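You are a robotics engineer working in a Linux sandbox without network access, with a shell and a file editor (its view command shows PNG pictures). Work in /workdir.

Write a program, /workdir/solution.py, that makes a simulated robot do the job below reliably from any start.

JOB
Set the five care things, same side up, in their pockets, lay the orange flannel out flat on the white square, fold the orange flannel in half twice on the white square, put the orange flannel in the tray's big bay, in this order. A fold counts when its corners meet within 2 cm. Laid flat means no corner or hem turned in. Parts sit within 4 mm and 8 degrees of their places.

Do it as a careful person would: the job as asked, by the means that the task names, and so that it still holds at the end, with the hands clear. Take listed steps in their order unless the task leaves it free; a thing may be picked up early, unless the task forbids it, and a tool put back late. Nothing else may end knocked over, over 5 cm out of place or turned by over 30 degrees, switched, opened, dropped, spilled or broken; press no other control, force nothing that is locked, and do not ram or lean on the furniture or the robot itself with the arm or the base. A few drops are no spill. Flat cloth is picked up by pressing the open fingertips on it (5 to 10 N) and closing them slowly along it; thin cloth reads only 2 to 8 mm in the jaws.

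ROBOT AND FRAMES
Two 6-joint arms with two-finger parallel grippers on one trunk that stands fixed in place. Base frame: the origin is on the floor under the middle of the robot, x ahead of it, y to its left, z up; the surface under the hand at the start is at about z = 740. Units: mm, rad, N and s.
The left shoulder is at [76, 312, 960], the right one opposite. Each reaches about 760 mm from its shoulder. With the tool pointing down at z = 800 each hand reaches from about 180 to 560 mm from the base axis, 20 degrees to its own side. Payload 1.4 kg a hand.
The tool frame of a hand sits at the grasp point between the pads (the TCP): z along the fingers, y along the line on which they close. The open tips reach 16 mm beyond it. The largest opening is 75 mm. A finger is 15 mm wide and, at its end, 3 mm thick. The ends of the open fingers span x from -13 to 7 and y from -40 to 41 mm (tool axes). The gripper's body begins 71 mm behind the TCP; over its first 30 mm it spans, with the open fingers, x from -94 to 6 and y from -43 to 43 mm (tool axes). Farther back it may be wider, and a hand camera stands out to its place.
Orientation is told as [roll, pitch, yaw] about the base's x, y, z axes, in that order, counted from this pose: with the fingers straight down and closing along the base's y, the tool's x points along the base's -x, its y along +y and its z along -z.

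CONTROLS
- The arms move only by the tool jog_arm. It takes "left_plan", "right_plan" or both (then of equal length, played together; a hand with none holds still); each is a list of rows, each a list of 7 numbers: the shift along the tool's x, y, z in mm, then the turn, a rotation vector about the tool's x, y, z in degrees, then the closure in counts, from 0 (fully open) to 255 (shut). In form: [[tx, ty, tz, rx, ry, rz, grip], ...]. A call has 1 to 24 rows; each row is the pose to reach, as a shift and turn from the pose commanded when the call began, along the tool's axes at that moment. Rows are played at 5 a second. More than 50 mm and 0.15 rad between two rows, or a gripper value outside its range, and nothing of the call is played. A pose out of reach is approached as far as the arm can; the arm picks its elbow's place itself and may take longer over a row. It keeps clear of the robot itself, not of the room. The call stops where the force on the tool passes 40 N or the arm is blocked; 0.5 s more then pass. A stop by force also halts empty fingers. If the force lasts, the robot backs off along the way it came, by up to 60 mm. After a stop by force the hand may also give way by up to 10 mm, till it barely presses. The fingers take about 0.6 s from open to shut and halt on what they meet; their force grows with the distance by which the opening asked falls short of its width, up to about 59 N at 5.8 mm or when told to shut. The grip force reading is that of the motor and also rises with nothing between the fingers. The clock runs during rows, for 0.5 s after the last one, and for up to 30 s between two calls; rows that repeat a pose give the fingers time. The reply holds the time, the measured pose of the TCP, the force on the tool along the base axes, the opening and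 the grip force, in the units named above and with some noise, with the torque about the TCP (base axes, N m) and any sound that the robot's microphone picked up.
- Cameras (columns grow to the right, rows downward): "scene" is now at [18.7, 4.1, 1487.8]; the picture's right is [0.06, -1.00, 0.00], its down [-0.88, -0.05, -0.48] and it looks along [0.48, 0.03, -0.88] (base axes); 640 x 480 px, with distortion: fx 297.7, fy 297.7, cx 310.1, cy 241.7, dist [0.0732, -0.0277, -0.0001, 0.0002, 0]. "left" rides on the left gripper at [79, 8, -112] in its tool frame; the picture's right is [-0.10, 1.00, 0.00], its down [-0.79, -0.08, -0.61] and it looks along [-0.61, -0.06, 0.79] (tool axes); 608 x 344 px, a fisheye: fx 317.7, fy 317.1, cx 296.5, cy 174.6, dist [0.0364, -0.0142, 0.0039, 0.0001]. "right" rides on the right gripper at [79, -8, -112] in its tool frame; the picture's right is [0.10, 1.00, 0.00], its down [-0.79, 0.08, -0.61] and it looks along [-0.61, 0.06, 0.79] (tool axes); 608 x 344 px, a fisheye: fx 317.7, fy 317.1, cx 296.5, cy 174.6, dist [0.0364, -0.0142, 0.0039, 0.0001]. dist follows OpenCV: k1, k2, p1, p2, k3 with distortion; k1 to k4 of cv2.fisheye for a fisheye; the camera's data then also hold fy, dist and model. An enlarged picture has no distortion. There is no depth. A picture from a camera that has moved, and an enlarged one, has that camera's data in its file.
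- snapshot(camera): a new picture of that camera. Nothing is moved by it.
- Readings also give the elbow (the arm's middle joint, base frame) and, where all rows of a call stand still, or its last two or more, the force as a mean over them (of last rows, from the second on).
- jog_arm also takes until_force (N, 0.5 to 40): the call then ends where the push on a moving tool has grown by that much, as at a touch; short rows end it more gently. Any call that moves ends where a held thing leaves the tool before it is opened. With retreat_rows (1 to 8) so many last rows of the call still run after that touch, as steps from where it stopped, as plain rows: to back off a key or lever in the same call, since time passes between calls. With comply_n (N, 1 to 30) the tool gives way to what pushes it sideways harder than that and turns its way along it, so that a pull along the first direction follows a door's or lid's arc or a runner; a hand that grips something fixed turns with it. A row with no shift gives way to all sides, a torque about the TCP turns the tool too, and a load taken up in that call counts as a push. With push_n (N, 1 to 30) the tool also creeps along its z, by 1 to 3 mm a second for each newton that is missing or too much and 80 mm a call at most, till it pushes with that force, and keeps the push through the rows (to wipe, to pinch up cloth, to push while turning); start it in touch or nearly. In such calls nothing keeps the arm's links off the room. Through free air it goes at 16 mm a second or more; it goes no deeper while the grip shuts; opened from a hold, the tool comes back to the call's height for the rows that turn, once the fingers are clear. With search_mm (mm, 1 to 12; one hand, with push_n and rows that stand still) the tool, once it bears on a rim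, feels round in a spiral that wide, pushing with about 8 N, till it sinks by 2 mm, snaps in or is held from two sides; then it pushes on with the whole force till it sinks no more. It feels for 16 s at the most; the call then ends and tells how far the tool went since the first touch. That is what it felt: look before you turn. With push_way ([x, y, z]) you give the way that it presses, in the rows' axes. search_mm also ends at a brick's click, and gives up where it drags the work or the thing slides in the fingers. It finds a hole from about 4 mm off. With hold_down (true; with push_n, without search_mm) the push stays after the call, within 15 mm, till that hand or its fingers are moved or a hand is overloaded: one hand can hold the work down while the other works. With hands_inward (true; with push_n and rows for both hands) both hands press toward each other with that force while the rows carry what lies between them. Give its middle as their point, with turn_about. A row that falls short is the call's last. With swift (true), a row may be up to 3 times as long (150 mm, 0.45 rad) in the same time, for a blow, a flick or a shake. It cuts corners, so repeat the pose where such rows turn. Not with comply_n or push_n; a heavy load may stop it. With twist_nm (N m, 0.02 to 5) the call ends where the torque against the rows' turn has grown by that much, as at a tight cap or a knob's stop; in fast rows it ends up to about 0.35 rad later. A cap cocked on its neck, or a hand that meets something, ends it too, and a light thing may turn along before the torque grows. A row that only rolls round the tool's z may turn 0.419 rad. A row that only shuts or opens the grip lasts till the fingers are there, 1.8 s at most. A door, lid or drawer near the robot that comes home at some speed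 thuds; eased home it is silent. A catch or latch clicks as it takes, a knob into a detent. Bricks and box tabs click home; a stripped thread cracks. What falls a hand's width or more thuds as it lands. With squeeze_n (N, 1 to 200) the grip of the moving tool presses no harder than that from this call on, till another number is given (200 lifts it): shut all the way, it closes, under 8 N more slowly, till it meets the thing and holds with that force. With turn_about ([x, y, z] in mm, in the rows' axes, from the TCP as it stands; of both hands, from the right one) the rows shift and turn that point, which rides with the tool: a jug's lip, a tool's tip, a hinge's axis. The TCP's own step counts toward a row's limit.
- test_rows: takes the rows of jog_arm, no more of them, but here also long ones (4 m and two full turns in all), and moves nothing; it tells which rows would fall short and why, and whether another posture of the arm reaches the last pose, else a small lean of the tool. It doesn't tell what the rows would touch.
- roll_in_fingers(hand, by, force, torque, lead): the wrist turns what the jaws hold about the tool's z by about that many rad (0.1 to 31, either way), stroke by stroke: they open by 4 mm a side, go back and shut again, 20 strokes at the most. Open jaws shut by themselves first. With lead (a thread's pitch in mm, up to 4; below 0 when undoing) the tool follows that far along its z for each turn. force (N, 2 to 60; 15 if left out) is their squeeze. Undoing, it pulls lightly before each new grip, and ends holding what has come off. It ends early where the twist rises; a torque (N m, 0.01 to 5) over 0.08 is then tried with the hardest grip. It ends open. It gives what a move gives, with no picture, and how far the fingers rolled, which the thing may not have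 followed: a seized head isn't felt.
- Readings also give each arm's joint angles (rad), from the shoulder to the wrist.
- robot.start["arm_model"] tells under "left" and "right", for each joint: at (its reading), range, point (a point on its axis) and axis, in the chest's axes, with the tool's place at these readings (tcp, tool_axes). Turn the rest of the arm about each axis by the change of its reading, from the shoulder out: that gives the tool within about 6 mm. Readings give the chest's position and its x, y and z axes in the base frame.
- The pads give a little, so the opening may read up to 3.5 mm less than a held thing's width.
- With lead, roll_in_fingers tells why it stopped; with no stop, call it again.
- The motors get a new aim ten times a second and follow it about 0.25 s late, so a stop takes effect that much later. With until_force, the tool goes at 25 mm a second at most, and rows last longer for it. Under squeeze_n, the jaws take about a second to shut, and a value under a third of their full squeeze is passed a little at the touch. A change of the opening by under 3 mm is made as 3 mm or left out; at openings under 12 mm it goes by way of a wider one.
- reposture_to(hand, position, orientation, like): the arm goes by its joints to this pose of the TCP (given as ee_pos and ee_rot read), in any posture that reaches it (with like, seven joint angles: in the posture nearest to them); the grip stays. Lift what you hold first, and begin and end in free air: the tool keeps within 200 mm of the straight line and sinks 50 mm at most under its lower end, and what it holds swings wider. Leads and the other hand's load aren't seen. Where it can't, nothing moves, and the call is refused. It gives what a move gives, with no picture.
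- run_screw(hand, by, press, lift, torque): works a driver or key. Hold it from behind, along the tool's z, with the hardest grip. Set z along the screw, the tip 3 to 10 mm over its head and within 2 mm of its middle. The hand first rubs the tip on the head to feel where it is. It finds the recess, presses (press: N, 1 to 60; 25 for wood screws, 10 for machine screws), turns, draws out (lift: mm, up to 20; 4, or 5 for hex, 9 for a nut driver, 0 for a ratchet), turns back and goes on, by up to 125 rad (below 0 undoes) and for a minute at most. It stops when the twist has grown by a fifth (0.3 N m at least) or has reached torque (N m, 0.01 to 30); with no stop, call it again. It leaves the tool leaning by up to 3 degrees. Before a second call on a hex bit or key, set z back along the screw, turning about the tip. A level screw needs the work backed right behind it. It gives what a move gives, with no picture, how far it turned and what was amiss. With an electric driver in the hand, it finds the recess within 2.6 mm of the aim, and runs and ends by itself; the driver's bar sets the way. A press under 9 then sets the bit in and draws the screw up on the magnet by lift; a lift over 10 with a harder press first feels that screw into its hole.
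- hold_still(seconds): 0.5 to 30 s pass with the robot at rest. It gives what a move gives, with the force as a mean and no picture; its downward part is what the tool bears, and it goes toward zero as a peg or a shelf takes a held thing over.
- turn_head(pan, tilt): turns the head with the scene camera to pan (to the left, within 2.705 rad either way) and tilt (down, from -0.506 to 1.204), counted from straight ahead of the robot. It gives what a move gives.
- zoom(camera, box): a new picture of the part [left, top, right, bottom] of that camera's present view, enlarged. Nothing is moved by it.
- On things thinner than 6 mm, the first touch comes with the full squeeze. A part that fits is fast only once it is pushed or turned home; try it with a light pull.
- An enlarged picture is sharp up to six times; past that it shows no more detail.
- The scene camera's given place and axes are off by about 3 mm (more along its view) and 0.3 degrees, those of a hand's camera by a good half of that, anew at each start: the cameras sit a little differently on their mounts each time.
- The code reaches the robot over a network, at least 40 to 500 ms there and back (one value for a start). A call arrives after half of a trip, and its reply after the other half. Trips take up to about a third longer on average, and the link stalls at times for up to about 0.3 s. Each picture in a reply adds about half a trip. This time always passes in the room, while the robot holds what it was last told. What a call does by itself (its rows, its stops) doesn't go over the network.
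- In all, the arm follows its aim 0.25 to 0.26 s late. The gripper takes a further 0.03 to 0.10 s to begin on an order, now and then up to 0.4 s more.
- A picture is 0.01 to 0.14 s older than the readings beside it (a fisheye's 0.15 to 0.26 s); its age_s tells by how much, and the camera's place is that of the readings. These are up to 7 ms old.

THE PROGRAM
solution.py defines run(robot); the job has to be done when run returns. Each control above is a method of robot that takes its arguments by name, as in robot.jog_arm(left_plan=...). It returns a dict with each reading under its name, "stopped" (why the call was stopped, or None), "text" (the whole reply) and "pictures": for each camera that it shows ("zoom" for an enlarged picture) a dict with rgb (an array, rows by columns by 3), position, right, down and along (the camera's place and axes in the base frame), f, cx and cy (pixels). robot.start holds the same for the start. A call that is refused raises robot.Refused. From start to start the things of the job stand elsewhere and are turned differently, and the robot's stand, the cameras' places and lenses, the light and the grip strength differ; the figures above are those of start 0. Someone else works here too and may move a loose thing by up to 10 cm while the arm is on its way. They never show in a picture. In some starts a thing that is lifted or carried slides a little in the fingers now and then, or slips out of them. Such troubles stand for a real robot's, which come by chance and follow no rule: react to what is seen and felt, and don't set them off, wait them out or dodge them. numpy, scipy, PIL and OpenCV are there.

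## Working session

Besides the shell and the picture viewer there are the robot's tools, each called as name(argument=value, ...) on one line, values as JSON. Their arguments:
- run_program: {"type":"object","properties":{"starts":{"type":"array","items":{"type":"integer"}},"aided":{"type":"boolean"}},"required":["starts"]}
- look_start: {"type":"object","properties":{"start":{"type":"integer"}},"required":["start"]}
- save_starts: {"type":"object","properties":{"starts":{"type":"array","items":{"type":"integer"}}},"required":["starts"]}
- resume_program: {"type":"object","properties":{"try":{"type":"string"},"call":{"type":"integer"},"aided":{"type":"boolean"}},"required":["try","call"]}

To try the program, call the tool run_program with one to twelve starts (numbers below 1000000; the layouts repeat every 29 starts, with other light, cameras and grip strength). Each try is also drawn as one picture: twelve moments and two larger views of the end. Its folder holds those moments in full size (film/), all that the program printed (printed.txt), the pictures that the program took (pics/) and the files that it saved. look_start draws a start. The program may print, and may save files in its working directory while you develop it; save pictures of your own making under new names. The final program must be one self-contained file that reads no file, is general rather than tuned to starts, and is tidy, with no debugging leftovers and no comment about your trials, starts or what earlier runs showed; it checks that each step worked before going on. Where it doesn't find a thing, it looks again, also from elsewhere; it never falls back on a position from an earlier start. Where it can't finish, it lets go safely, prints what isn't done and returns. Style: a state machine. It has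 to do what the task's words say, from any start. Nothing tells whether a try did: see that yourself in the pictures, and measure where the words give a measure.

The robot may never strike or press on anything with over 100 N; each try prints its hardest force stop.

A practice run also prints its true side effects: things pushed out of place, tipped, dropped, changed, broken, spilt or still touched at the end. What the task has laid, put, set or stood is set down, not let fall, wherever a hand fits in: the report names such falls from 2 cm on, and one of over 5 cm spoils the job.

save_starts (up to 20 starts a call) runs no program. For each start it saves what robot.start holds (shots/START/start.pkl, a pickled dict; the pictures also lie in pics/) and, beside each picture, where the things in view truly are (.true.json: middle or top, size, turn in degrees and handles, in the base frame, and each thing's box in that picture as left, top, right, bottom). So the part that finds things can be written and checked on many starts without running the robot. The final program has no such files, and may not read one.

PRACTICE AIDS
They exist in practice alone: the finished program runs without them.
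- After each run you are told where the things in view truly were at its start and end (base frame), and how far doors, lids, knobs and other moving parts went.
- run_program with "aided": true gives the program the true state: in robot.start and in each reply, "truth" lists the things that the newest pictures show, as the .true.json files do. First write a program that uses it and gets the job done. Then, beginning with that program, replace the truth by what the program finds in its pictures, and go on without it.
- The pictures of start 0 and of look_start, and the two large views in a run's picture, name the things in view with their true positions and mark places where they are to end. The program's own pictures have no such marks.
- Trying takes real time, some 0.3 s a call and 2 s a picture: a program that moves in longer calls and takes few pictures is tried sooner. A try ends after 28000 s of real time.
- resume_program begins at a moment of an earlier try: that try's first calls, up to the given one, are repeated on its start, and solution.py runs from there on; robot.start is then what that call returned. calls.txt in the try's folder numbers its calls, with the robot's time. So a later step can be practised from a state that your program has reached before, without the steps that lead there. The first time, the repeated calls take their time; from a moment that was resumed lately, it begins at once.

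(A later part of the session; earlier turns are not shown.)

View /workdir/v/o.png

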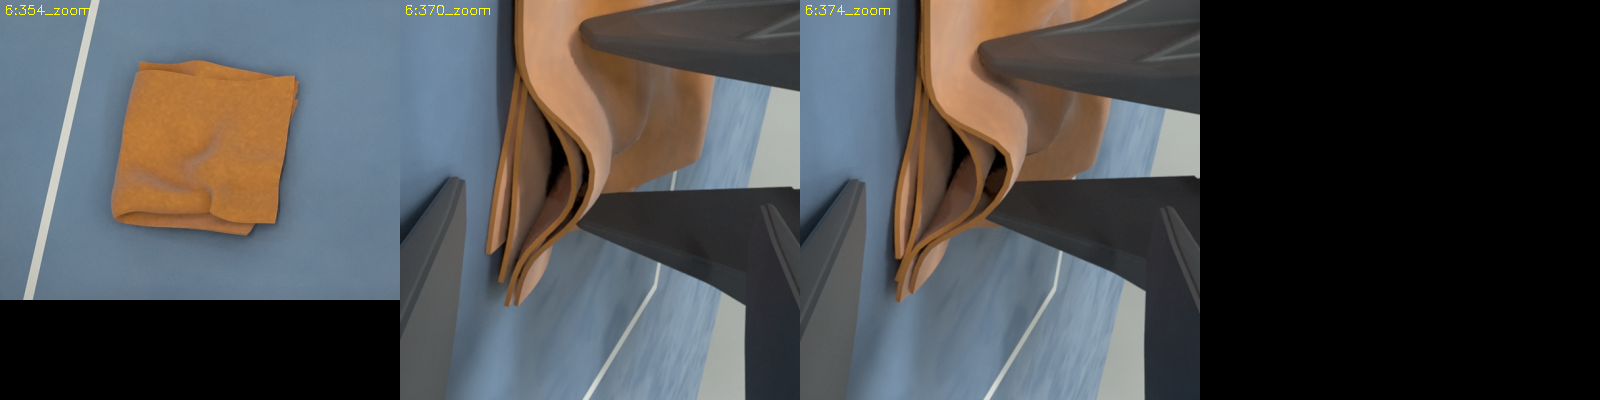

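```bash
cd /workdir && wc -l src/*.py dev/*.py dev/mk.sh && cat dev/mk.sh && cat src/z_main.py && cat dev/main.py && cat dev/log0.py
```

```text
   117 src/a_geom.py
    79 src/b_kin.py
   174 src/c_edges.py
   122 src/d_shapes.py
   305 src/e_arm.py
   177 src/f_scene.py
   369 src/g_plan.py
   123 src/h_survey.py
   174 src/i_hands.py
   213 src/j_porter.py
    97 src/k_flannel.py
   140 src/l_scoop.py
   251 src/m_folder.py
   214 src/n_second.py
   114 src/z_main.py
    12 dev/c1.py
     5 dev/c2.py
    23 dev/c3.py
    23 dev/c4.py
     8 dev/calls.py
   143 dev/classic_folder.py
    41 dev/data.py
    26 dev/dry.py
     7 dev/e10.py
     4 dev/e11.py
    22 dev/e12.py
    20 dev/e2.py
    19 dev/e3.py
    27 dev/e4.py
    21 dev/e5.py
    20 dev/e6.py
    12 dev/e7.py
    12 dev/e8.py
    12 dev/e9.py
    25 dev/exp_head.py
     2 dev/fake.py
    20 dev/handfit.py
    12 dev/l1.py
     7 dev/l2.py
    11 dev/l3.py
    10 dev/l4.py
    16 dev/l5.py
     4 dev/l6.py
    10 dev/l7.py
   125 dev/l_126.py
    98 dev/log0.py
   557 dev/logger.py
   338 dev/m_126.py
     1 dev/main.py
    18 dev/multi.py
   233 dev/n_129.py
   232 dev/n_133.py
   188 dev/old_folder.py
    63 dev/old_kin.py
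   389 dev/page_folder.py
     6 dev/peek.py
   199 dev/pinch2_folder.py
    22 dev/plan_all.py
    13 dev/rot.py
    19 dev/shape.py
    15 dev/show.py
    15 dev/show2.py
   342 dev/spin_folder.py
    10 dev/t1.py
    22 dev/t10.py
    26 dev/t11.py
    17 dev/t12.py
    24 dev/t13.py
    26 dev/t14.py
     6 dev/t15.py
    16 dev/t16.py
    31 dev/t17.py
    11 dev/t18.py
    32 dev/t19.py
    21 dev/t2.py
    16 dev/t20.py
    17 dev/t3.py
    40 dev/t4.py
    47 dev/t5.py
    17 dev/t6.py
    30 dev/t7.py
     3 dev/t8.py
     9 dev/t9.py
   317 dev/tent_folder.py
    27 dev/things.py
    18 dev/tr.py
    11 dev/trace.py
    20 dev/util.py
     8 dev/walls.py
     8 dev/x1.py
   223 dev/zip_folder.py
     3 dev/mk.sh
  7172 total
#!/bin/bash
cd /workdir; (for f in src/[a-y]_*.py; do cat $f; echo; echo; done; for f in "$@"; do cat $f; echo; done) > solution.py
python3 -m py_compile solution.py
class Job:
    """The state machine. Each state is a method that gives the next state, or None at the end."""

    LIMITS = {"find": 4, "plan": 60, "troubles": 14}

    def __init__(self, robot):
        self.link = Link(robot)
        self.head, self.hands = Head(self.link), Hands(self.link, None)
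        self.table = self.survey = self.step = self.tray_home = None
        self.counts, self.drawn = {}, np.zeros(3)
        self.steps = ["set the care things in their pockets", "lay the flannel out flat", "fold the flannel once",
                      "fold the flannel again", "put the flannel in the bay"]

    def count(self, what, limit, complaint):
        self.counts[what] = self.counts.get(what, 0) + 1
        if self.counts[what] > limit:
            raise Stuck(complaint)

    def run(self):
        state = self.find
        while state:
            note('STATE', state.__name__, self.link.last['time_s'])  #D
            try:
                state = state()
            except Stuck as reason:
                print(f"Not done: {'; '.join(self.steps)} ({reason}).")
                state = None

    def find(self):
        self.count("find", 3, "the tray or the square is not to be found")
        self.hands.park()
        fixtures = self.head.find_fixtures()
        if fixtures is None:
            return self.find
        self.table = self.hands.table = Table(*fixtures)
        self.survey = Survey(self.head, self.table)
        self.survey.all()
        for arm in self.hands.arms:
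            self.hands.calibrate(arm)
        return self.plan

    def look(self):
        self.hands.park()
        self.survey.all()
        return self.plan

    def plan(self):
        self.count("plan", 26, "too many tries")
        things = [thing for thing in self.table.things if not thing.pocket]
        if not things:
            if len(self.table.things) == sum(len(kind.pockets) for kind in KINDS):
                return self.put_tray_back
            self.count("missing", 3, "a care thing is not to be found")
            return self.look
        things.sort(key=lambda thing: KINDS.index(thing.kind.upright))
        self.step = Planner(self.table, self.hands.arms).next_step(things)
        if self.step is None:
            self.count("no way", 2, "a care thing is out of reach")
            return self.look
        self.hands.park(*[arm for arm in self.hands.arms if arm is not self.step.arm])
        return self.carry if isinstance(self.step, Leg) else self.drag

    def carry(self):
        leg = self.step
        note('LEG', leg.thing.kind.name, leg.arm.side, leg.grasps[0].tilt, leg.grasps[0].across, leg.pocket, leg.thing.T[:2, 3], leg.goal[:2, 3], leg.cost)  #D
        porter = Porter(self.hands, leg)
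        try:
            porter.run()
        except Trouble as trouble:
            note('TROUBLE', trouble)  #D
            if porter.hold is None:
                self.table.mishaps.append((porter.origin[:2, 3], leg.headings[0]))
            porter.give_up()
        return self.look

    def drag(self):
        drag, table = self.step, self.table
        note('DRAG', drag.thing and drag.thing.kind.name, drag.on_top, drag.arm.side, drag.tool[:3, 3], drag.tool[:3, 2], drag.shift, drag.outcome[:2, 3])  #D
        if drag.thing:
            table.mishaps.append((drag.thing.T[:2, 3], None))
            drag.thing.sure = False
        try:
            if drag.on_top:
                self.hands.draw([drag], 5)
            else:
                self.hands.shove(drag)
        except Trouble as trouble:
            note('TROUBLE', trouble)  #D
            return self.look
        if drag.thing:
            drag.thing.T = drag.outcome
            return self.look
        before = table.tray
        table.move_tray(drag.outcome)
        self.look()
        self.drawn += table.tray[:3, 3] - before[:3, 3]
        return self.plan

    def put_tray_back(self):
        if np.linalg.norm(self.drawn) > 25:
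            self.step = Planner(self.table, self.hands.arms).tray_back(-self.drawn)
            if self.step:
                return self.drag
            note('CANNOT RESTORE', self.drawn)  #D
        self.steps.pop(0)
        return None


class Stuck(Exception):
    """The job can't be finished."""


def run(robot):
    Job(robot).run()
run=guarded(run)
import pickle, io
LOG=[]; NOTES=[]
_call=Link.call
def _logged(self,name,**k):
    r=_call(self,name,**k)
    rec={a:b for a,b in r.items() if a!='pictures'}
    if r.get('pictures'):
        rec['pictures']={c:{a:b for a,b in p.items() if a!='rgb'} for c,p in r['pictures'].items()}
    LOG.append((name,k,rec))
    return r
Link.call=_logged
def note(*a):
    NOTES.append(f'[{len(LOG)}] '+' '.join(str(np.round(x,2).tolist()) if isinstance(x,(np.ndarray,np.floating,float)) else str(x) for x in a))
def dump(robot,extra=None):
    open('notes.txt','w').write('\n'.join(NOTES)+'\n')
    pickle.dump(({a:b for a,b in robot.start.items() if a!='pictures'},LOG,extra),open('log.pkl','wb'))
def guarded(body):
    def run(robot):
        try: body(robot)
        except Exception:
            import traceback; note(traceback.format_exc()); print('EXC')
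        finally: dump(robot)
    return run
def truth_of(r,name):
    return [t for t in r['truth'] if name in t['name']]
def last_truth():
    for n,k,r in LOG[::-1]:
        if r.get('truth') and r.get('pictures'): return r['truth']
def true_miss(p):
    t=last_truth()
    if not t: return ''
    key=p.kind.name.split()[-1]; tray=[x for x in t if 'care tray' in x['name']]
    c=[x for x in t if key in x['name'] and 'goal' not in x['name']]
    if not c or not tray: return 'no truth'
    T=flat_pose(*tray[0]['centre'][:2],math.radians(tray[0]['yaw']))
    m=min((apply(inverse(T),x['centre'])-[*p.leg.pocket,POCKET_FLOOR+p.kind.height/2] for x in c),key=np.linalg.norm)
    return 'TRUE '+str(m.round(1))
def true_cloth():
    t=last_truth(); c=[x for x in t or [] if 'orange' in x['name'] and 'own_corners' in x]
    if not c: return ''
    C=np.array(c[0]['own_corners']); g=lambda i,j:(C[j]-C[i])[:2].round().astype(int).tolist()
    if np.linalg.norm(C[0]-C[2])<90: return f'TRUE2 max {max(np.linalg.norm(a-b) for a in C for b in C):.0f} rel {g(0,1)} {g(0,2)} {g(0,3)} at {C[0].round().tolist()}'
    if np.linalg.norm(C[0]-C[1])<70: return f'TRUE1 gaps {g(0,1)} {g(3,2)} at {C[[0,3]].round().tolist()}'
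    return 'TRUE '+str(C[:,:2].round().astype(int).tolist())
JOB=[]; BASE=[0]
def checkpoint(name):
    job=JOB[0]; robot=job.link.robot; job.link.robot=None
    import sys,types
    class P(pickle.Pickler):
        def persistent_id(s,o):
            if isinstance(o,Kind): return ('kind',KINDS.index(o.upright),o.upright.lying.index(o) if o is not o.upright else -1)
        def reducer_override(s,o):
            if type(o).__name__ in globals() and globals()[type(o).__name__] is type(o) and hasattr(o,'__dict__') and type(o).__name__!='Rotation':
                return (types.SimpleNamespace,(),{**o.__dict__,'_cls':type(o).__name__})
            return NotImplemented
    P(open(f'ck_{name}.pkl','wb')).dump(job); job.link.robot=robot; note('checkpoint',name,BASE[0]+len(LOG))
def resume(robot,path):
    import types
    class U(pickle.Unpickler):
        def persistent_load(s,p): return KINDS[p[1]] if p[2]<0 else KINDS[p[1]].lying[p[2]]
        def find_class(s,m,n): return Box if n=='SimpleNamespace' else super().find_class(m,n)
    class Box:
        def __setstate__(s,d): d=dict(d); c=globals().get(d.pop('_cls')); s.__dict__.update(d); c and setattr(s,'__class__',c)
    job=U(open(path,'rb')).load(); job.link.robot=robot; JOB[:]=[job]; return job
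def snap(p,r=110):
    JOB[0].head.close_up([level(p)+[x,y,0] for x in (-r*.75,r*.75) for y in (-r,r)]); note('snap',true_cloth())
def variant(first):
    import glob,os
    return int(os.path.basename(sorted(glob.glob('/workdir/runs/*'))[-1])[:3])-first
def own():
    JOB[0].head.overview()
    return np.array([x for x in last_truth() if 'orange' in x['name'] and 'own_corners' in x][0]['own_corners'])
def tipshot(arm,r=40):
    v=arm.picture(); u=v.project(arm.tip[None])[0]
    JOB[0].link.call('zoom',camera=arm.side,box=[int(u[0]-r*4/3),int(u[1]-r),int(u[0]+r*4/3),int(u[1]+r)])
def let_go(self):
    L=self.left; L.set_opening(24,4,2); L.move(shifted(L.tool,[-22,0,6]),shifted(L.tool,[-25,0,50]),step=8); self.hands.park()
FILM=[]
def resume_any(robot,pattern):
    import glob
    p=np.array(list(robot.start['pictures'].values())[0]['position']); best=None
    for path in glob.glob('/workdir/runs/'+pattern):
        j=resume(robot,path); d=np.linalg.norm((inverse(j.head.error)@j.head.wide.T)[:3,3]-p)
        if best is None or d<best[0]: best=(d,path)
    note('resumed',best[1][14:],best[0]); return resume(robot,best[1])
def peek(arm,p,r=80):
    v=arm.picture(); u=v.project(np.array(p)[None])[0]; u=np.clip(u,[r,r],[608-r,344-r])
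    JOB[0].link.call('zoom',camera=arm.side,box=[int(u[0]-r),int(u[1]-r),int(u[0]+r),int(u[1]+r)])
def wall(arm,p,along,name,r=60):
    v=arm.picture(); u=v.project(np.array(p)[None]+UP*8)[0]; u=np.clip(u,[r,r],[608-r,344-r])
    z=View(JOB[0].link.call('zoom',camera=arm.side,box=[int(u[0]-r),int(u[1]-r),int(u[0]+r),int(u[1]+r)])['pictures']['zoom'])
    z.T=v.T@inverse(v.read@v.mount)@z.T
    G=p+np.arange(-36,36,.25)[None,:,None]*along+np.arange(26,-10,-.25)[:,None,None]*UP
    im=np.ascontiguousarray(from_above(z,z.rgb,G)); im[104,::20]=255; im[100:108,::40]=255; im[::4,144]=255
    cv2.imwrite(f'w_{name}.png',im[...,::-1])
def truly():
    t=[x for x in last_truth() or [] if 'orange' in x['name'] and 'own_corners' in x]
    return np.array(t[0]['own_corners']) if t else np.zeros((4,3))
```

```bash
cd /workdir && cat src/m_folder.py
```

```text
class ClothWork:
    """What all steps with the flannel have in common."""

    def __init__(self, hands, head):
        self.hands, self.head, self.table = hands, head, hands.table
        self.left, self.right = hands.arms
        square = self.table.square
        yaw, middle = wrap(yaw_of(square), math.pi / 2), square[:3, 3]
        self.place = flat_pose(*(middle[:2] + np.clip([380, 130] - middle[:2], -14, 14)), yaw)

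    def look(self):
        """The flannel from above."""
        rough = Flannel(self.head.overview(), 4.0)
        low, high = rough.outline.min(0) - 25, rough.outline.max(0) + 25
        flannel = Flannel(self.head.close_up([level([x, y]) for x in (low[0], high[0]) for y in (low[1], high[1])]))
        note('flannel', flannel.corners[:, :2].round(), [round(flannel.slack(p)) for p in ([0,1],[1,2],[2,3],[3,0],[0,2],[1,3])], round(flannel.area ** 0.5), true_cloth())  #D
        return flannel

    def clear(self, arm, tool):
        return hand_is_clear(self.table, arm, tool)

    def overhang(self, flannel):
        """How far the flannel sticks out of the square."""
        return np.abs(apply(inverse(self.table.square), flannel.corners)[:, :2]).max() - SQUARE_OUTER / 2

    def carry(self, stations, step, rest):
        """Take the held flannel through the stations, each a pose for every hand that holds it."""
        stopped = self.hands.together({arm: [station[arm] for station in stations] for arm in stations[0]}, step, rest)
        for arm in stations[0]:
            if not 1.0 < arm.opening < 12:
                raise Trouble(f"the flannel is not in the {arm.side} hand")
        if stopped:
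            raise Trouble(stopped)

    def let_go(self, *arms):
        """Open the jaws without pressing the lower finger down, and draw the fingers out along themselves."""
        steps = ((8, 4, 0), (14, 8, 0), (20, 11, 0), (22, 13, 0), (22, 13, 0), (22, 12, 7), (22, 10, 14), (22, 8, 22), (22, 8, 32), (22, 20, 42))
        for _ in range(3):
            plans = {arm: ([arm.within_limits(shifted(arm.aim, UP * rise - arm.aim[:3, 2] * back)) for _, rise, back in steps],
                           [counts(max(gap, arm.opening)) for gap, _, _ in steps]) for arm in arms}
            if not play(self.hands.link, plans):
                break

    def give_up(self):
        """Set down whatever the hands hold and take them away."""
        holding = [arm for arm in self.hands.arms if arm.grip > 250 and arm.opening > 1.0]
        drops = {arm: max(0.0, min(arm.tip[2] - TABLE - 14, self.table.clearance(apply(arm.tool, hand_points(5)), "cloth") - 10))
                 for arm in holding}
        if holding:
            play(self.hands.link, {arm: ([arm.within_limits(shifted(arm.aim, -UP * drop * s)) for s in np.linspace(0.1, 1, 10)], None)
                                   for arm, drop in drops.items()})
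        low = [arm for arm in self.hands.arms if arm.tip[2] < TABLE + 40 or arm in holding]
        if low:
            self.let_go(*low)

    def stroke(self, arm, start, end, other=None):
        """The plainest way to draw the flannel from one point to another with the fingertips, clear of the other
        hand's stroke; None if there is none."""
        options = itertools.product((0, 0.4, -0.4, 0.9, -0.9, 1.4, -1.4), np.arange(-0.3, 0.8, 0.1))
        for roll, tilt in sorted(options, key=lambda option: abs(option[0]) / 3 + abs(option[1])):
            yaw = arm.bearing((start + end) / 2) + roll
            if all(self.clear(arm, fingertips(point, height, yaw, tilt)) for point in (start, end) for height in (0, 50)):
                drag = Drag(arm, fingertips(start, 0, yaw, tilt), end - start, 5.0)
                if other is None or min(hands_apart(shifted(drag.tool, drag.shift * s), shifted(other.tool, other.shift * s))
                                        for s in (0, 1)) > 50:
                    return drag
        return None

    def swings(self, arm, points, turn):
        """The ways in which a hand can draw the flannel through the points while it turns with it, the plainest first."""
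        shares = np.linspace(-0.5, 0.5, len(points))
        options = itertools.product(np.arange(-1.0, 1.1, 0.25), np.arange(0, 0.85, 0.1))
        for roll, tilt in sorted(options, key=lambda option: abs(option[0]) / 4 + option[1]):
            yaws = arm.bearing(points.mean(0)) + roll + 0.8 * turn * shares
            tools = [fingertips(point, 0, yaw, tilt) for point, yaw in zip(points, yaws)]
            if all(self.clear(arm, tool) for tool in [*tools, shifted(tools[0], UP * 50), shifted(tools[-1], UP * 50)]):
                yield tools

    def swing_plan(self, holds, middle, place, turn):
        """For each hand the poses that turn the flannel, held at two points, and take its middle to the place; or None."""
        ways = []
        for arm, hold in zip(self.hands.arms, holds):
            points = [middle + (place - middle) * s + rot_z(turn * s) @ (hold - middle + unit(hold - middle) * 2 * s)
                      for s in np.linspace(0, 1, 6)]
            ways.append(list(enumerate(itertools.islice(self.swings(arm, np.array(points), turn), 30))))
        for (i, first), (k, second) in sorted(itertools.product(*ways), key=lambda pair: pair[0][0] + pair[1][0]):
            if all(hands_apart(one, other) > 42 for one, other in zip(first, second)):
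                note('swing', i, k, first[0][2, 2], second[0][2, 2], place)  #D
                return {self.left: first, self.right: second}
        return None

    def swing(self, holds, middle, places, turn):
        """Press on the flannel with the fingertips of both hands and draw it round, to the first place that they reach."""
        ways = next(filter(None, (self.swing_plan(holds, middle, place, turn) for place in places)), None)
        if ways is None:
            raise Trouble("the flannel is out of reach")
        self.left.grip = self.right.grip = counts(5)
        self.draw_along(ways, 5)

    def draw_along(self, ways, force):
        """Press the fingertips on the flannel and take them through these poses."""
        push = self.hands.press({arm: way[0] for arm, way in ways.items()}, force, 12)
        self.hands.together({arm: [shifted(tool, UP * (arm.tip[2] - TABLE)) for tool in way[1:]] for arm, way in ways.items()}, 8, 3, **push)
        self.hands.lift_off(ways, 55)


class Spreader(ClothWork):
    """Lays the flannel out flat on the square."""

    def on_its_place(self, flannel, spare):
        """Whether it lies fairly straight and well on the square, give or take some spare."""
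        return (self.overhang(flannel) < spare - 3 and np.linalg.norm(flannel.middle - self.place[:3, 3]) < 24 + spare
                and abs(flannel.turn - yaw_of(self.place)) < 0.12 + spare / 200)

    def strokes(self, starts, ends):
        """Strokes of the right and the left hand, to be made together; None if they can't be."""
        first = self.stroke(self.right, starts[0], ends[0])
        second = first and self.stroke(self.left, starts[1], ends[1], first)
        return second and [first, second]

    def draw_to_place(self, flannel):
        """Draw a corner at either side toward its place on the square: those that have to lead."""
        starts = flannel.corners - flannel.outward * 24
        ends = apply(self.place, Flannel.CORNERS * (Flannel.SIDE - 24 * math.sqrt(2)))
        need = ((ends - starts) * flannel.outward).sum(1)
        right, left = need[:2].argmax(), 2 + need[2:].argmax()
        drags = self.strokes(starts[[right, left]], ends[[right, left]])
        single = drags or self.stroke(self.right, starts[right], ends[right]) or self.stroke(self.left, starts[left], ends[left])
        note('spread', right, left, drags is not None)  #D
        if not single:
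            raise Trouble("the flannel is out of reach")
        self.hands.draw(drags or [single], 4)

    def stretch(self, flannel):
        """Draw apart the two corners between which there is most slack."""
        corners = flannel.corners
        for pair in sorted(([0, 2], [1, 3], [0, 1], [3, 2], [0, 3], [1, 2]), key=flannel.slack, reverse=True):
            starts = (corners - flannel.outward * 18)[pair]
            way = unit(corners[pair[1]] - corners[pair[0]]) * (flannel.slack(pair) + 13)
            for share in (0.5, 0.1, 0.9):
                drags = self.strokes(starts, starts + np.outer([-share, 1 - share], way))
                if drags:
                    note('stretch', pair, flannel.slack(pair), share)  #D
                    return self.hands.draw(drags, 4)
        raise Trouble("the flannel is out of reach")


class FirstFold(ClothWork):
    """Lifts the flannel by both ends of its middle line and lays it down doubled, the crease toward the robot."""

    PINCH_FORCE, HANG = 10, 145.0
    TOW = ((175, 122), (145, 105), (118, 93), (90, 78), (60, 57), (30, 32), (0, 6))

    def __init__(self, hands, head):
        super().__init__(hands, head)
        middle = self.table.square[:3, 3]
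        self.crease = level([np.clip(330, middle[0] - 120, middle[0]), self.place[1, 3]])
        self.floor = {arm: 0.0 for arm in hands.arms}

    def pinch(self, tools):
        """Press the open fingertips on the flannel at these poses, close them together and lift a little."""
        for arm, tool in tools.items():
            self.hands.press({arm: tool}, self.PINCH_FORCE)
            self.floor[arm] = arm.tip[2] - TABLE
        for _ in range(4):
            rows = 1 + int(max(arm.opening - 7 for arm in tools) / 3.8)
            grips = {arm: list(np.linspace(counts(arm.opening), counts(7), max(1, rows) + 1)[1:]) for arm in tools}
            stopped = play(self.hands.link, {arm: ([arm.aim] * len(grips[arm]), grips[arm]) for arm in tools}, squeeze_n=200)
            note('pinched', *[arm.opening for arm in tools], stopped)  #D
            if not stopped:
                break
            for arm in tools:
                arm.play([arm.aim] * 4, [counts(arm.opening)] * 4, push_n=self.PINCH_FORCE, push_way=arm.down())
        for arm in tools:
            arm.shut()
        self.hands.lift_off(tools, 25)

    def unpinch(self, *arms):
        """Set the ridge down again and smooth it out by opening the fingers on it."""
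        self.hands.together({arm: [shifted(arm.tool, UP * (TABLE + self.floor[arm] + 2 - arm.tip[2]))] for arm in arms}, 8, 1)
        for arm in arms:
            arm.play([arm.aim] * 5, push_n=self.PINCH_FORCE, push_way=arm.down())
        play(self.hands.link, {arm: ([arm.aim] * 12, list(np.linspace(255, counts(60), 12))) for arm in arms})
        self.hands.lift_off(arms, 55)

    def side_corners(self, arm, near, far):
        """Where the hand's camera sees the two corners at its side of the flannel; None for one that doesn't show."""
        flannel, along = Flannel(arm.picture()), unit(far - near)
        seen = [flannel.corner(corner, sense * along + across(along) * arm.sign, 36) for corner, sense in ((near, -1), (far, 1))]
        note('corners', arm.side, [c is not None and (c - k)[:2].round(1).tolist() for c, k in zip(seen, (near, far))])  #D
        return seen

    def unevenness(self, arm, near, far):
        """By how much the flannel's halves differ in length at the hand that has pinched it up."""
        way = unit(far - near)
        seen = self.side_corners(arm, near + way * 22, far - way * 22)
        lengths = [104.0 if corner is None else abs((corner - arm.tip) @ way) for corner in seen]
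        note('uneven', lengths[1] - lengths[0], lengths, arm.opening)  #D
        return abs(lengths[1] - lengths[0])

    def holding(self, arm, point, height, yaw, tilt, lean=0.0):
        """A hand's pose on the ridge. It leans as told, or by more if its reach demands that."""
        tools = [fingertips(point, height + self.floor[arm], yaw, tilt, lean + math.copysign(more, lean))
                 for more in np.arange(0, 0.6, 0.04)]
        return next((tool for tool in tools if arm.comfortable(tool)), tools[0])

    def double(self, tilts, yaw):
        """Lift the pinched ridge till the halves hang together, and tow them down so that it becomes the crease.
        tilts: each hand's at the first and at the last; the hands head along the ridge."""
        tips = np.array([level(arm.tip) for arm in tilts])
        middle, span = tips.mean(0), np.linalg.norm(tips[0] - tips[1]) * 1.025
        crease, trailing, last_yaw = self.crease, self.place[:3, 0], yaw_of(self.place) + math.pi / 2
        top = crease + trailing * self.TOW[0][0]

        def station(point, height, share, lean):
            heading = yaw + (last_yaw - yaw) * share
            return {arm: self.holding(arm, point + toward(heading) * arm.sign * span / 2, height, heading,
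                                      first + (last - first) * share, -lean) for arm, (first, last) in tilts.items()}

        self.carry([station(middle, self.HANG, 0, 0)], 14, 1)
        note('hang', *[arm.opening for arm in tilts])  #D
        self.carry([station(middle + (top - middle) * s, self.HANG, s, 0.25 * s) for s in np.linspace(0.2, 1, 5)], 14, 4)
        self.carry([station(crease + trailing * run, height, 1, 0.55 - 0.3 * run / self.TOW[0][0]) for run, height in self.TOW], 10, 2)
        for _ in range(3):
            if not play(self.hands.link, {arm: ([arm.aim] * 6, [counts(gap) for gap in (8, 15, 22, 30, 30, 30)]) for arm in tilts}):
                break
        self.hands.together({arm: [shifted(arm.tool, UP * 52 - trailing * 20)] for arm in tilts}, 10)

    def fold(self, flannel, gape, tolerance):
        left, right, corners = self.left, self.right, flannel.corners
        yaw = angle_of(corners[2:].sum(0) - corners[:2].sum(0))
        sides = {right: corners[[0, 1]], left: corners[[3, 2]]}
        insets = {right: toward(yaw) * 15, left: toward(yaw) * -19}
        end = sides[right].mean(0) + insets[right]
        tilts = {right: (right.least_tilt([end, level(end, 135)], yaw, least=0.25) or 0.6, 0.25), left: (-0.1, 0.0)}

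        def tools(height):
            return {arm: fingertips(sides[arm].mean(0) + insets[arm], height, yaw, tilts[arm][0]) for arm in sides}

        left.grip = right.grip = counts(gape)
        self.hands.travel(tools(55), 4)
        for arm in sides:
            near, far = self.side_corners(arm, *sides[arm])
            if near is None or far is None:
                raise Trouble("the flannel is not where it was")
            sides[arm] = np.array([near, far])
        self.pinch(tools(0))
        if any(not 1.0 < arm.opening < 3.6 or self.unevenness(arm, *sides[arm]) > tolerance for arm in sides):
            self.unpinch(left, right)
            raise Trouble("the flannel was not pinched up evenly")
        self.double(tilts, angle_of(left.tip - right.tip))
```

```bash
cd /workdir && cat src/n_second.py
```

```text
class HemWork(ClothWork):
    """Clamps hems that lie on each other at the flannel's right side, near its far corner."""

    def bear_on(self, arm, point, way):
        """Press both open fingertips evenly on the flannel, leaning along the way."""
        arm.grip = counts(56)
        tool = fingertips(point, 0, angle_of(way), 0.65)
        self.hands.travel({arm: shifted(tool, UP * 30)}, 4)
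        self.hands.sight(arm, arm.picture(), rough=True)
        self.hands.press({arm: tool}, 3)
        arm.play([shifted(arm.aim, -way * give) for give in (2.4, 4.4, 6, 7.2, 8, 8, 8, 8, 8, 8)], push_n=14, push_way=arm.down())
        for _ in range(2):
            roll = np.clip(arm.torque @ way / 15, -0.04, 0.04)
            arm.play([nudged(arm.aim, [0, 0, 0, *(way * roll)], arm.tip)] * 3)
            note('level', roll, arm.torque @ way, arm.force, arm.tip - point)  #D

    def clamp_hems(self, flannel, inset, flap, least, side=-1):
        """The left hand gathers the hems into an arch, at the inset from the corner. The right one slides a finger in,
        and along till only a flap of this length is left. least: the thickness that shows all hems to be caught."""
        left, along = self.left, flannel.along
        way = across(along)
        hem = flannel.reach_from(flannel.corners[1] - along * inset, -way)
        scoop = Scoop.find(self.table, self.right, hem + along * 8, way, side)
        if scoop is None:
            raise Trouble("the flannel is out of reach")
        self.bear_on(left, hem + way * 30, -way)
        hem = level(left.tip) - way * 30
        scoop.touch_down(self.hands, hem - scoop.way * 20)
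        for gap in (43, 36):
            left.set_opening(gap, 4, 2)
            door, height = scoop.opening_in(hem)
            if height > 6:
                scoop.enter(door, 16)
                break
        left.set_opening(56, 3, 1)
        self.hands.lift_off([left], 45)
        if height <= 6:
            raise Trouble("the flannel's hems did not rise")
        scoop.slide(level(scoop.tip) + along * ((flannel.corners[1] - scoop.tip) @ along - flap) + way * 8)
        if not scoop.clamp(least):
            raise Trouble("the flannel's hems were not caught")
        if FILM: tipshot(scoop.arm, 60)  #D
        return scoop


class SecondFold(HemWork):
    """Clamps both far corners of the doubled flannel and turns that end over, like a page, onto the near end."""

    FLAP = 20.0

    def best_places(self):
        """Places on the square for the doubled flannel, first those at which the hands have most room."""
        middle = self.table.square[:3, 3]
        places = [level([np.clip(378, middle[0] - 30, middle[0] + 30), middle[1] + aside]) for aside in range(-45, 90, 10)]

        def awkwardness(place):
            scoops = [Scoop.find(self.table, self.right, place + [96, aside, 0], toward(math.pi / 2), -1, [0]) for aside in (-58, -70)]
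            return math.inf if None in scoops else scoops[1].dip + abs(place[1] - 125) / 1000

        return sorted(places, key=awkwardness)

    def lies_ready(self, flannel, spare):
        """Whether it lies lengthwise, with room for the right hand at its hems."""
        corners = flannel.corners
        length = corners[1:3].mean(0) - corners[[0, 3]].mean(0)
        return (np.linalg.norm(length) > 200 and abs(angle_of(length)) < 0.13 + spare / 100
                and np.linalg.norm(flannel.middle - self.best_places()[0]) < 25 + spare)

    def turn_strip(self, flannel):
        """Draw both ends round till it lies lengthwise, with the hems toward the right hand."""
        corners = flannel.corners
        length = max(corners[2:].mean(0) - corners[:2].mean(0), corners[1:3].mean(0) - corners[[0, 3]].mean(0), key=np.linalg.norm)
        holds = flannel.middle + np.outer([1, -1], length / 2 - unit(length) * 26)
        self.swing(holds, flannel.middle, self.best_places(), -angle_of(length))

    def clamp_crease(self, flannel, along):
        """The left hand clamps the crease near the far corner. Gives the scoop, and the flannel as it lay before."""
        way = across(along)
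        crease = flannel.reach_from(flannel.corners[2] - along * self.FLAP, way)
        scoop = Scoop.find(self.table, self.left, crease, -way, 1)
        for depth in (18, 24, 30) if scoop else ():
            self.left.grip = counts(scoop.GAPE)
            self.hands.travel({self.left: scoop.pose(crease - scoop.way * 30, 30, opening=scoop.GAPE)}, 1, 45)
            flannel = self.look()
            crease = flannel.reach_from(flannel.corners[2] - along * self.FLAP, way)
            scoop.touch_down(self.hands, crease - scoop.way * 18)
            scoop.slide(crease + scoop.way * depth)
            if scoop.clamp(1.0):
                return scoop, flannel
            self.let_go(self.left)
        raise Trouble("the flannel's crease was not caught")

    def page(self, scoop, start, end):
        """The poses in which a clamp goes over in an arch and turns upside down, as far as the arm allows."""
        arm, radius, tools = scoop.arm, np.linalg.norm(end - start) / 2, []
        options = sorted(itertools.product(np.arange(0, 0.6, 0.05), np.arange(0, 1.4, 0.1), (0, 0.1, -0.1, 0.2, -0.2, 0.3, -0.3)),
                         key=lambda option: np.sum((np.array(option) * [2, 1, 2.5]) ** 2))
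        for angle in np.arange(1, 13) / 12 * math.pi:
            reach = radius * (1 - 0.1 * abs(math.sin(2 * angle))) - 6 * math.sin(angle)
            point = (start + end) / 2 - unit(end - start) * reach * math.cos(angle)
            height = 3 + 1.6 * angle + reach * math.sin(angle)
            for steeper, less, turn in options:
                tool = scoop.rolled(point, height, 0.52 - 0.3 * math.sin(angle) + steeper, arm.sign * (angle - less), turn)
                lowest = apply(tool, hand_points(5, 46))[:, 2].min() - TABLE - scoop.floor
                if lowest > min(height - 6, 14) and hand_is_clear(self.table, arm, tool, 20, 19):
                    tools.append(tool)
                    if angle > 3 or abs(angle - 1.57) < 0.1: note('page', arm.side, steeper, less, turn)  #D
                    break
            else:
                raise Trouble("the flannel is out of reach")
        return tools

    def fold(self, flannel, inset):
        corners, along = flannel.corners, flannel.along
        way, width = across(along), np.linalg.norm(corners[3] - corners[0])
        hems = self.clamp_hems(flannel, inset, self.FLAP, 1.85)
        crease, flannel = self.clamp_crease(flannel, along)
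        flaps = [(corners[1] - hems.tip) @ along + 3, (flannel.corners[2] - crease.tip) @ along - 6]
        slack = width - 30 - (crease.tip - hems.tip) @ way
        self.left.move(crease.pose(level(crease.tip) + way * np.clip(slack, 0, 25), 4), step=6, rest=2)
        scoops = [hems, crease]
        starts = [level(scoop.tip) for scoop in scoops]
        note('flaps', width, slack, np.array(flaps), 'true', ((truly() - starts[0]) @ np.array([along, way]).T).round())  #D
        ends = [near + along * flap + way * depth for near, flap, depth in zip(flannel.corners[[0, 3]], flaps, (14, -16))]
        ends[1] = ends[0] + unit(ends[1] - ends[0]) * np.linalg.norm(starts[1] - starts[0])
        pages = [self.page(scoop, start, end) for scoop, start, end in zip(scoops, starts, ends)]
        stations = [{self.right: first, self.left: second} for first, second in zip(*pages)]
        home = {arm: arm.tool for arm in stations[0]}
        try:
            self.carry(stations[:3], 14, 3)
            if hems.leaves_layer():
                raise Trouble("one of the flannel's hems was missed")
        except Trouble:
            self.hands.together({arm: [station[arm] for station in (stations[1], stations[0], home)] for arm in home}, 14, 2)
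            raise
        self.carry(stations[3:], 14, 2)
        misses = {arm: apply(tool, TIP) - arm.tip for arm, tool in stations[-1].items()}
        play(self.hands.link, {arm: ([arm.within_limits(shifted(arm.aim, miss * s)) for s in (0.5, 1, 1, 1)], None) for arm, miss in misses.items()})
        note('held', *misses.values(), *[scoop.arm.tip - end for scoop, end in zip(scoops, ends)])  #D
        if FILM: snap(corners[[0, 3]].mean(0) + along * 50, 120)  #D
        self.let_go(*home)


class Stower(HemWork):
    """Takes the folded flannel next to its four corners with the right hand, and lays it in the tray's bay."""

    FLAP, ASIDE = 28.0, 26.0
    LIFT = ((8, 40, 0.6), (35, 90, 0.8), (60, 140, 1.0), (60, 195, 1.0))
    TOW = ((66, 195, 1.0), (66, 150, 1.0), (62, 125, 1.0), (38, 98, 0.9), (8, 68, 0.8), (-22, 40, 0.7), (-40, 20, 0.7), (-50, 11, 0.7))

    @classmethod
    def tow(cls, table, arm, turns=(0, 0.15, -0.15, 0.3, -0.3), sides=(-1, 1), margin=11):
        """The side for the hand's camera and the poses that lay the hanging flannel in the bay; None if that is out of reach."""
        for turn, side, quarter in itertools.product(turns, sides, (0, 1, -1)):
            scoop = Scoop(arm, wrap(yaw_of(table.tray), math.pi / 2) + quarter * math.pi / 2 + turn, side)
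            tools = scoop.track(table, level(apply(table.tray, BAY_CENTRE)) - across(scoop.way) * cls.ASIDE, cls.TOW, margin)
            if tools:
                return side, tools
        return None

    @classmethod
    def reaches_bay(cls, table, arm, **options):
        """Whether the bay will be in reach when all things sit in their pockets."""
        full = copy.copy(table)
        full.things = [Thing(kind, table.pocket_pose(pocket), pocket) for kind in KINDS for pocket in kind.pockets]
        return cls.tow(full, arm, **options) is not None

    def way_in(self):
        way = self.tow(self.table, self.right) or self.tow(self.table, self.right, margin=5)
        if way is None:
            raise Trouble("the bay is out of reach")
        return way

    def turn_packet(self, flannel, quarters):
        """Spin the flannel under the open left hand, and draw it to where the right hand has room at its side."""
        side = self.way_in()[0]

        def awkwardness(place):
            scoops = [Scoop.find(self.table, self.right, place + [30, aside, 0], toward(math.pi / 2), side, [0]) for aside in (-63, -78)]
            lifts = None not in scoops and scoops[0].track(self.table, place + [35, -43, 0], self.LIFT, 11)
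            return scoops[1].dip + np.linalg.norm(place - level([345, 150])) / 1000 if lifts else math.inf

        places = sorted((level([x, y]) for x in (320, 345, 370) for y in range(120, 271, 30)), key=awkwardness)
        middle, turn = flannel.middle, quarters * math.pi / 2 - flannel.turn
        spins = ([fingertips(middle + (place - middle) * s, 0, flannel.turn + yaw + turn * s) for s in np.linspace(0, 1, 7)]
                 for place in places for yaw in (-math.pi / 4, math.pi / 4))
        spin = next((tools for tools in spins if all(hand_is_clear(self.table, self.left, tool, 75) for tool in tools)), None)
        if spin is None:
            raise Trouble("the flannel is out of reach")
        self.left.grip = counts(75)
        self.draw_along({self.left: spin}, 10)

    def stow(self, flannel, inset):
        side, tow = self.way_in()
        scoop = self.clamp_hems(flannel, inset, self.FLAP, 2.8, side)
        self.hands.park(self.left)
        lift = scoop.track(self.table, level(scoop.tip), self.LIFT, 5)
        if lift is None:
            raise Trouble("the flannel is out of reach")
        self.carry([{self.right: lift[0]}], 10, 3)
        if scoop.leaves_layer():
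            raise Trouble("a layer of the flannel was missed")
        self.carry([{self.right: tool} for tool in lift[1:]], 14, 1)
        if FILM: snap(self.right.tip, 120)  #D
        self.carry([{self.right: tow[0]}], 22, 5)
        self.carry([{self.right: tool} for tool in tow[1:]], 10, 2)
        if FILM: snap(self.right.tip, 140)  #D
        self.let_go(self.right)

    def out_of_bay(self, flannel):
        """The shift that would bring all of the flannel inside the bay's walls."""
        points = apply(inverse(self.table.tray), flannel.view.on_plane(flannel.pixels, TABLE + BAY_FLOOR + 8)) - BAY_CENTRE
        beyond = np.maximum(np.array([points.max(0), -points.min(0)])[:, :2] - np.array(BAY_SIZE) / 2, 0)
        return self.table.tray[:3, :2] @ (beyond[1] - beyond[0])
```

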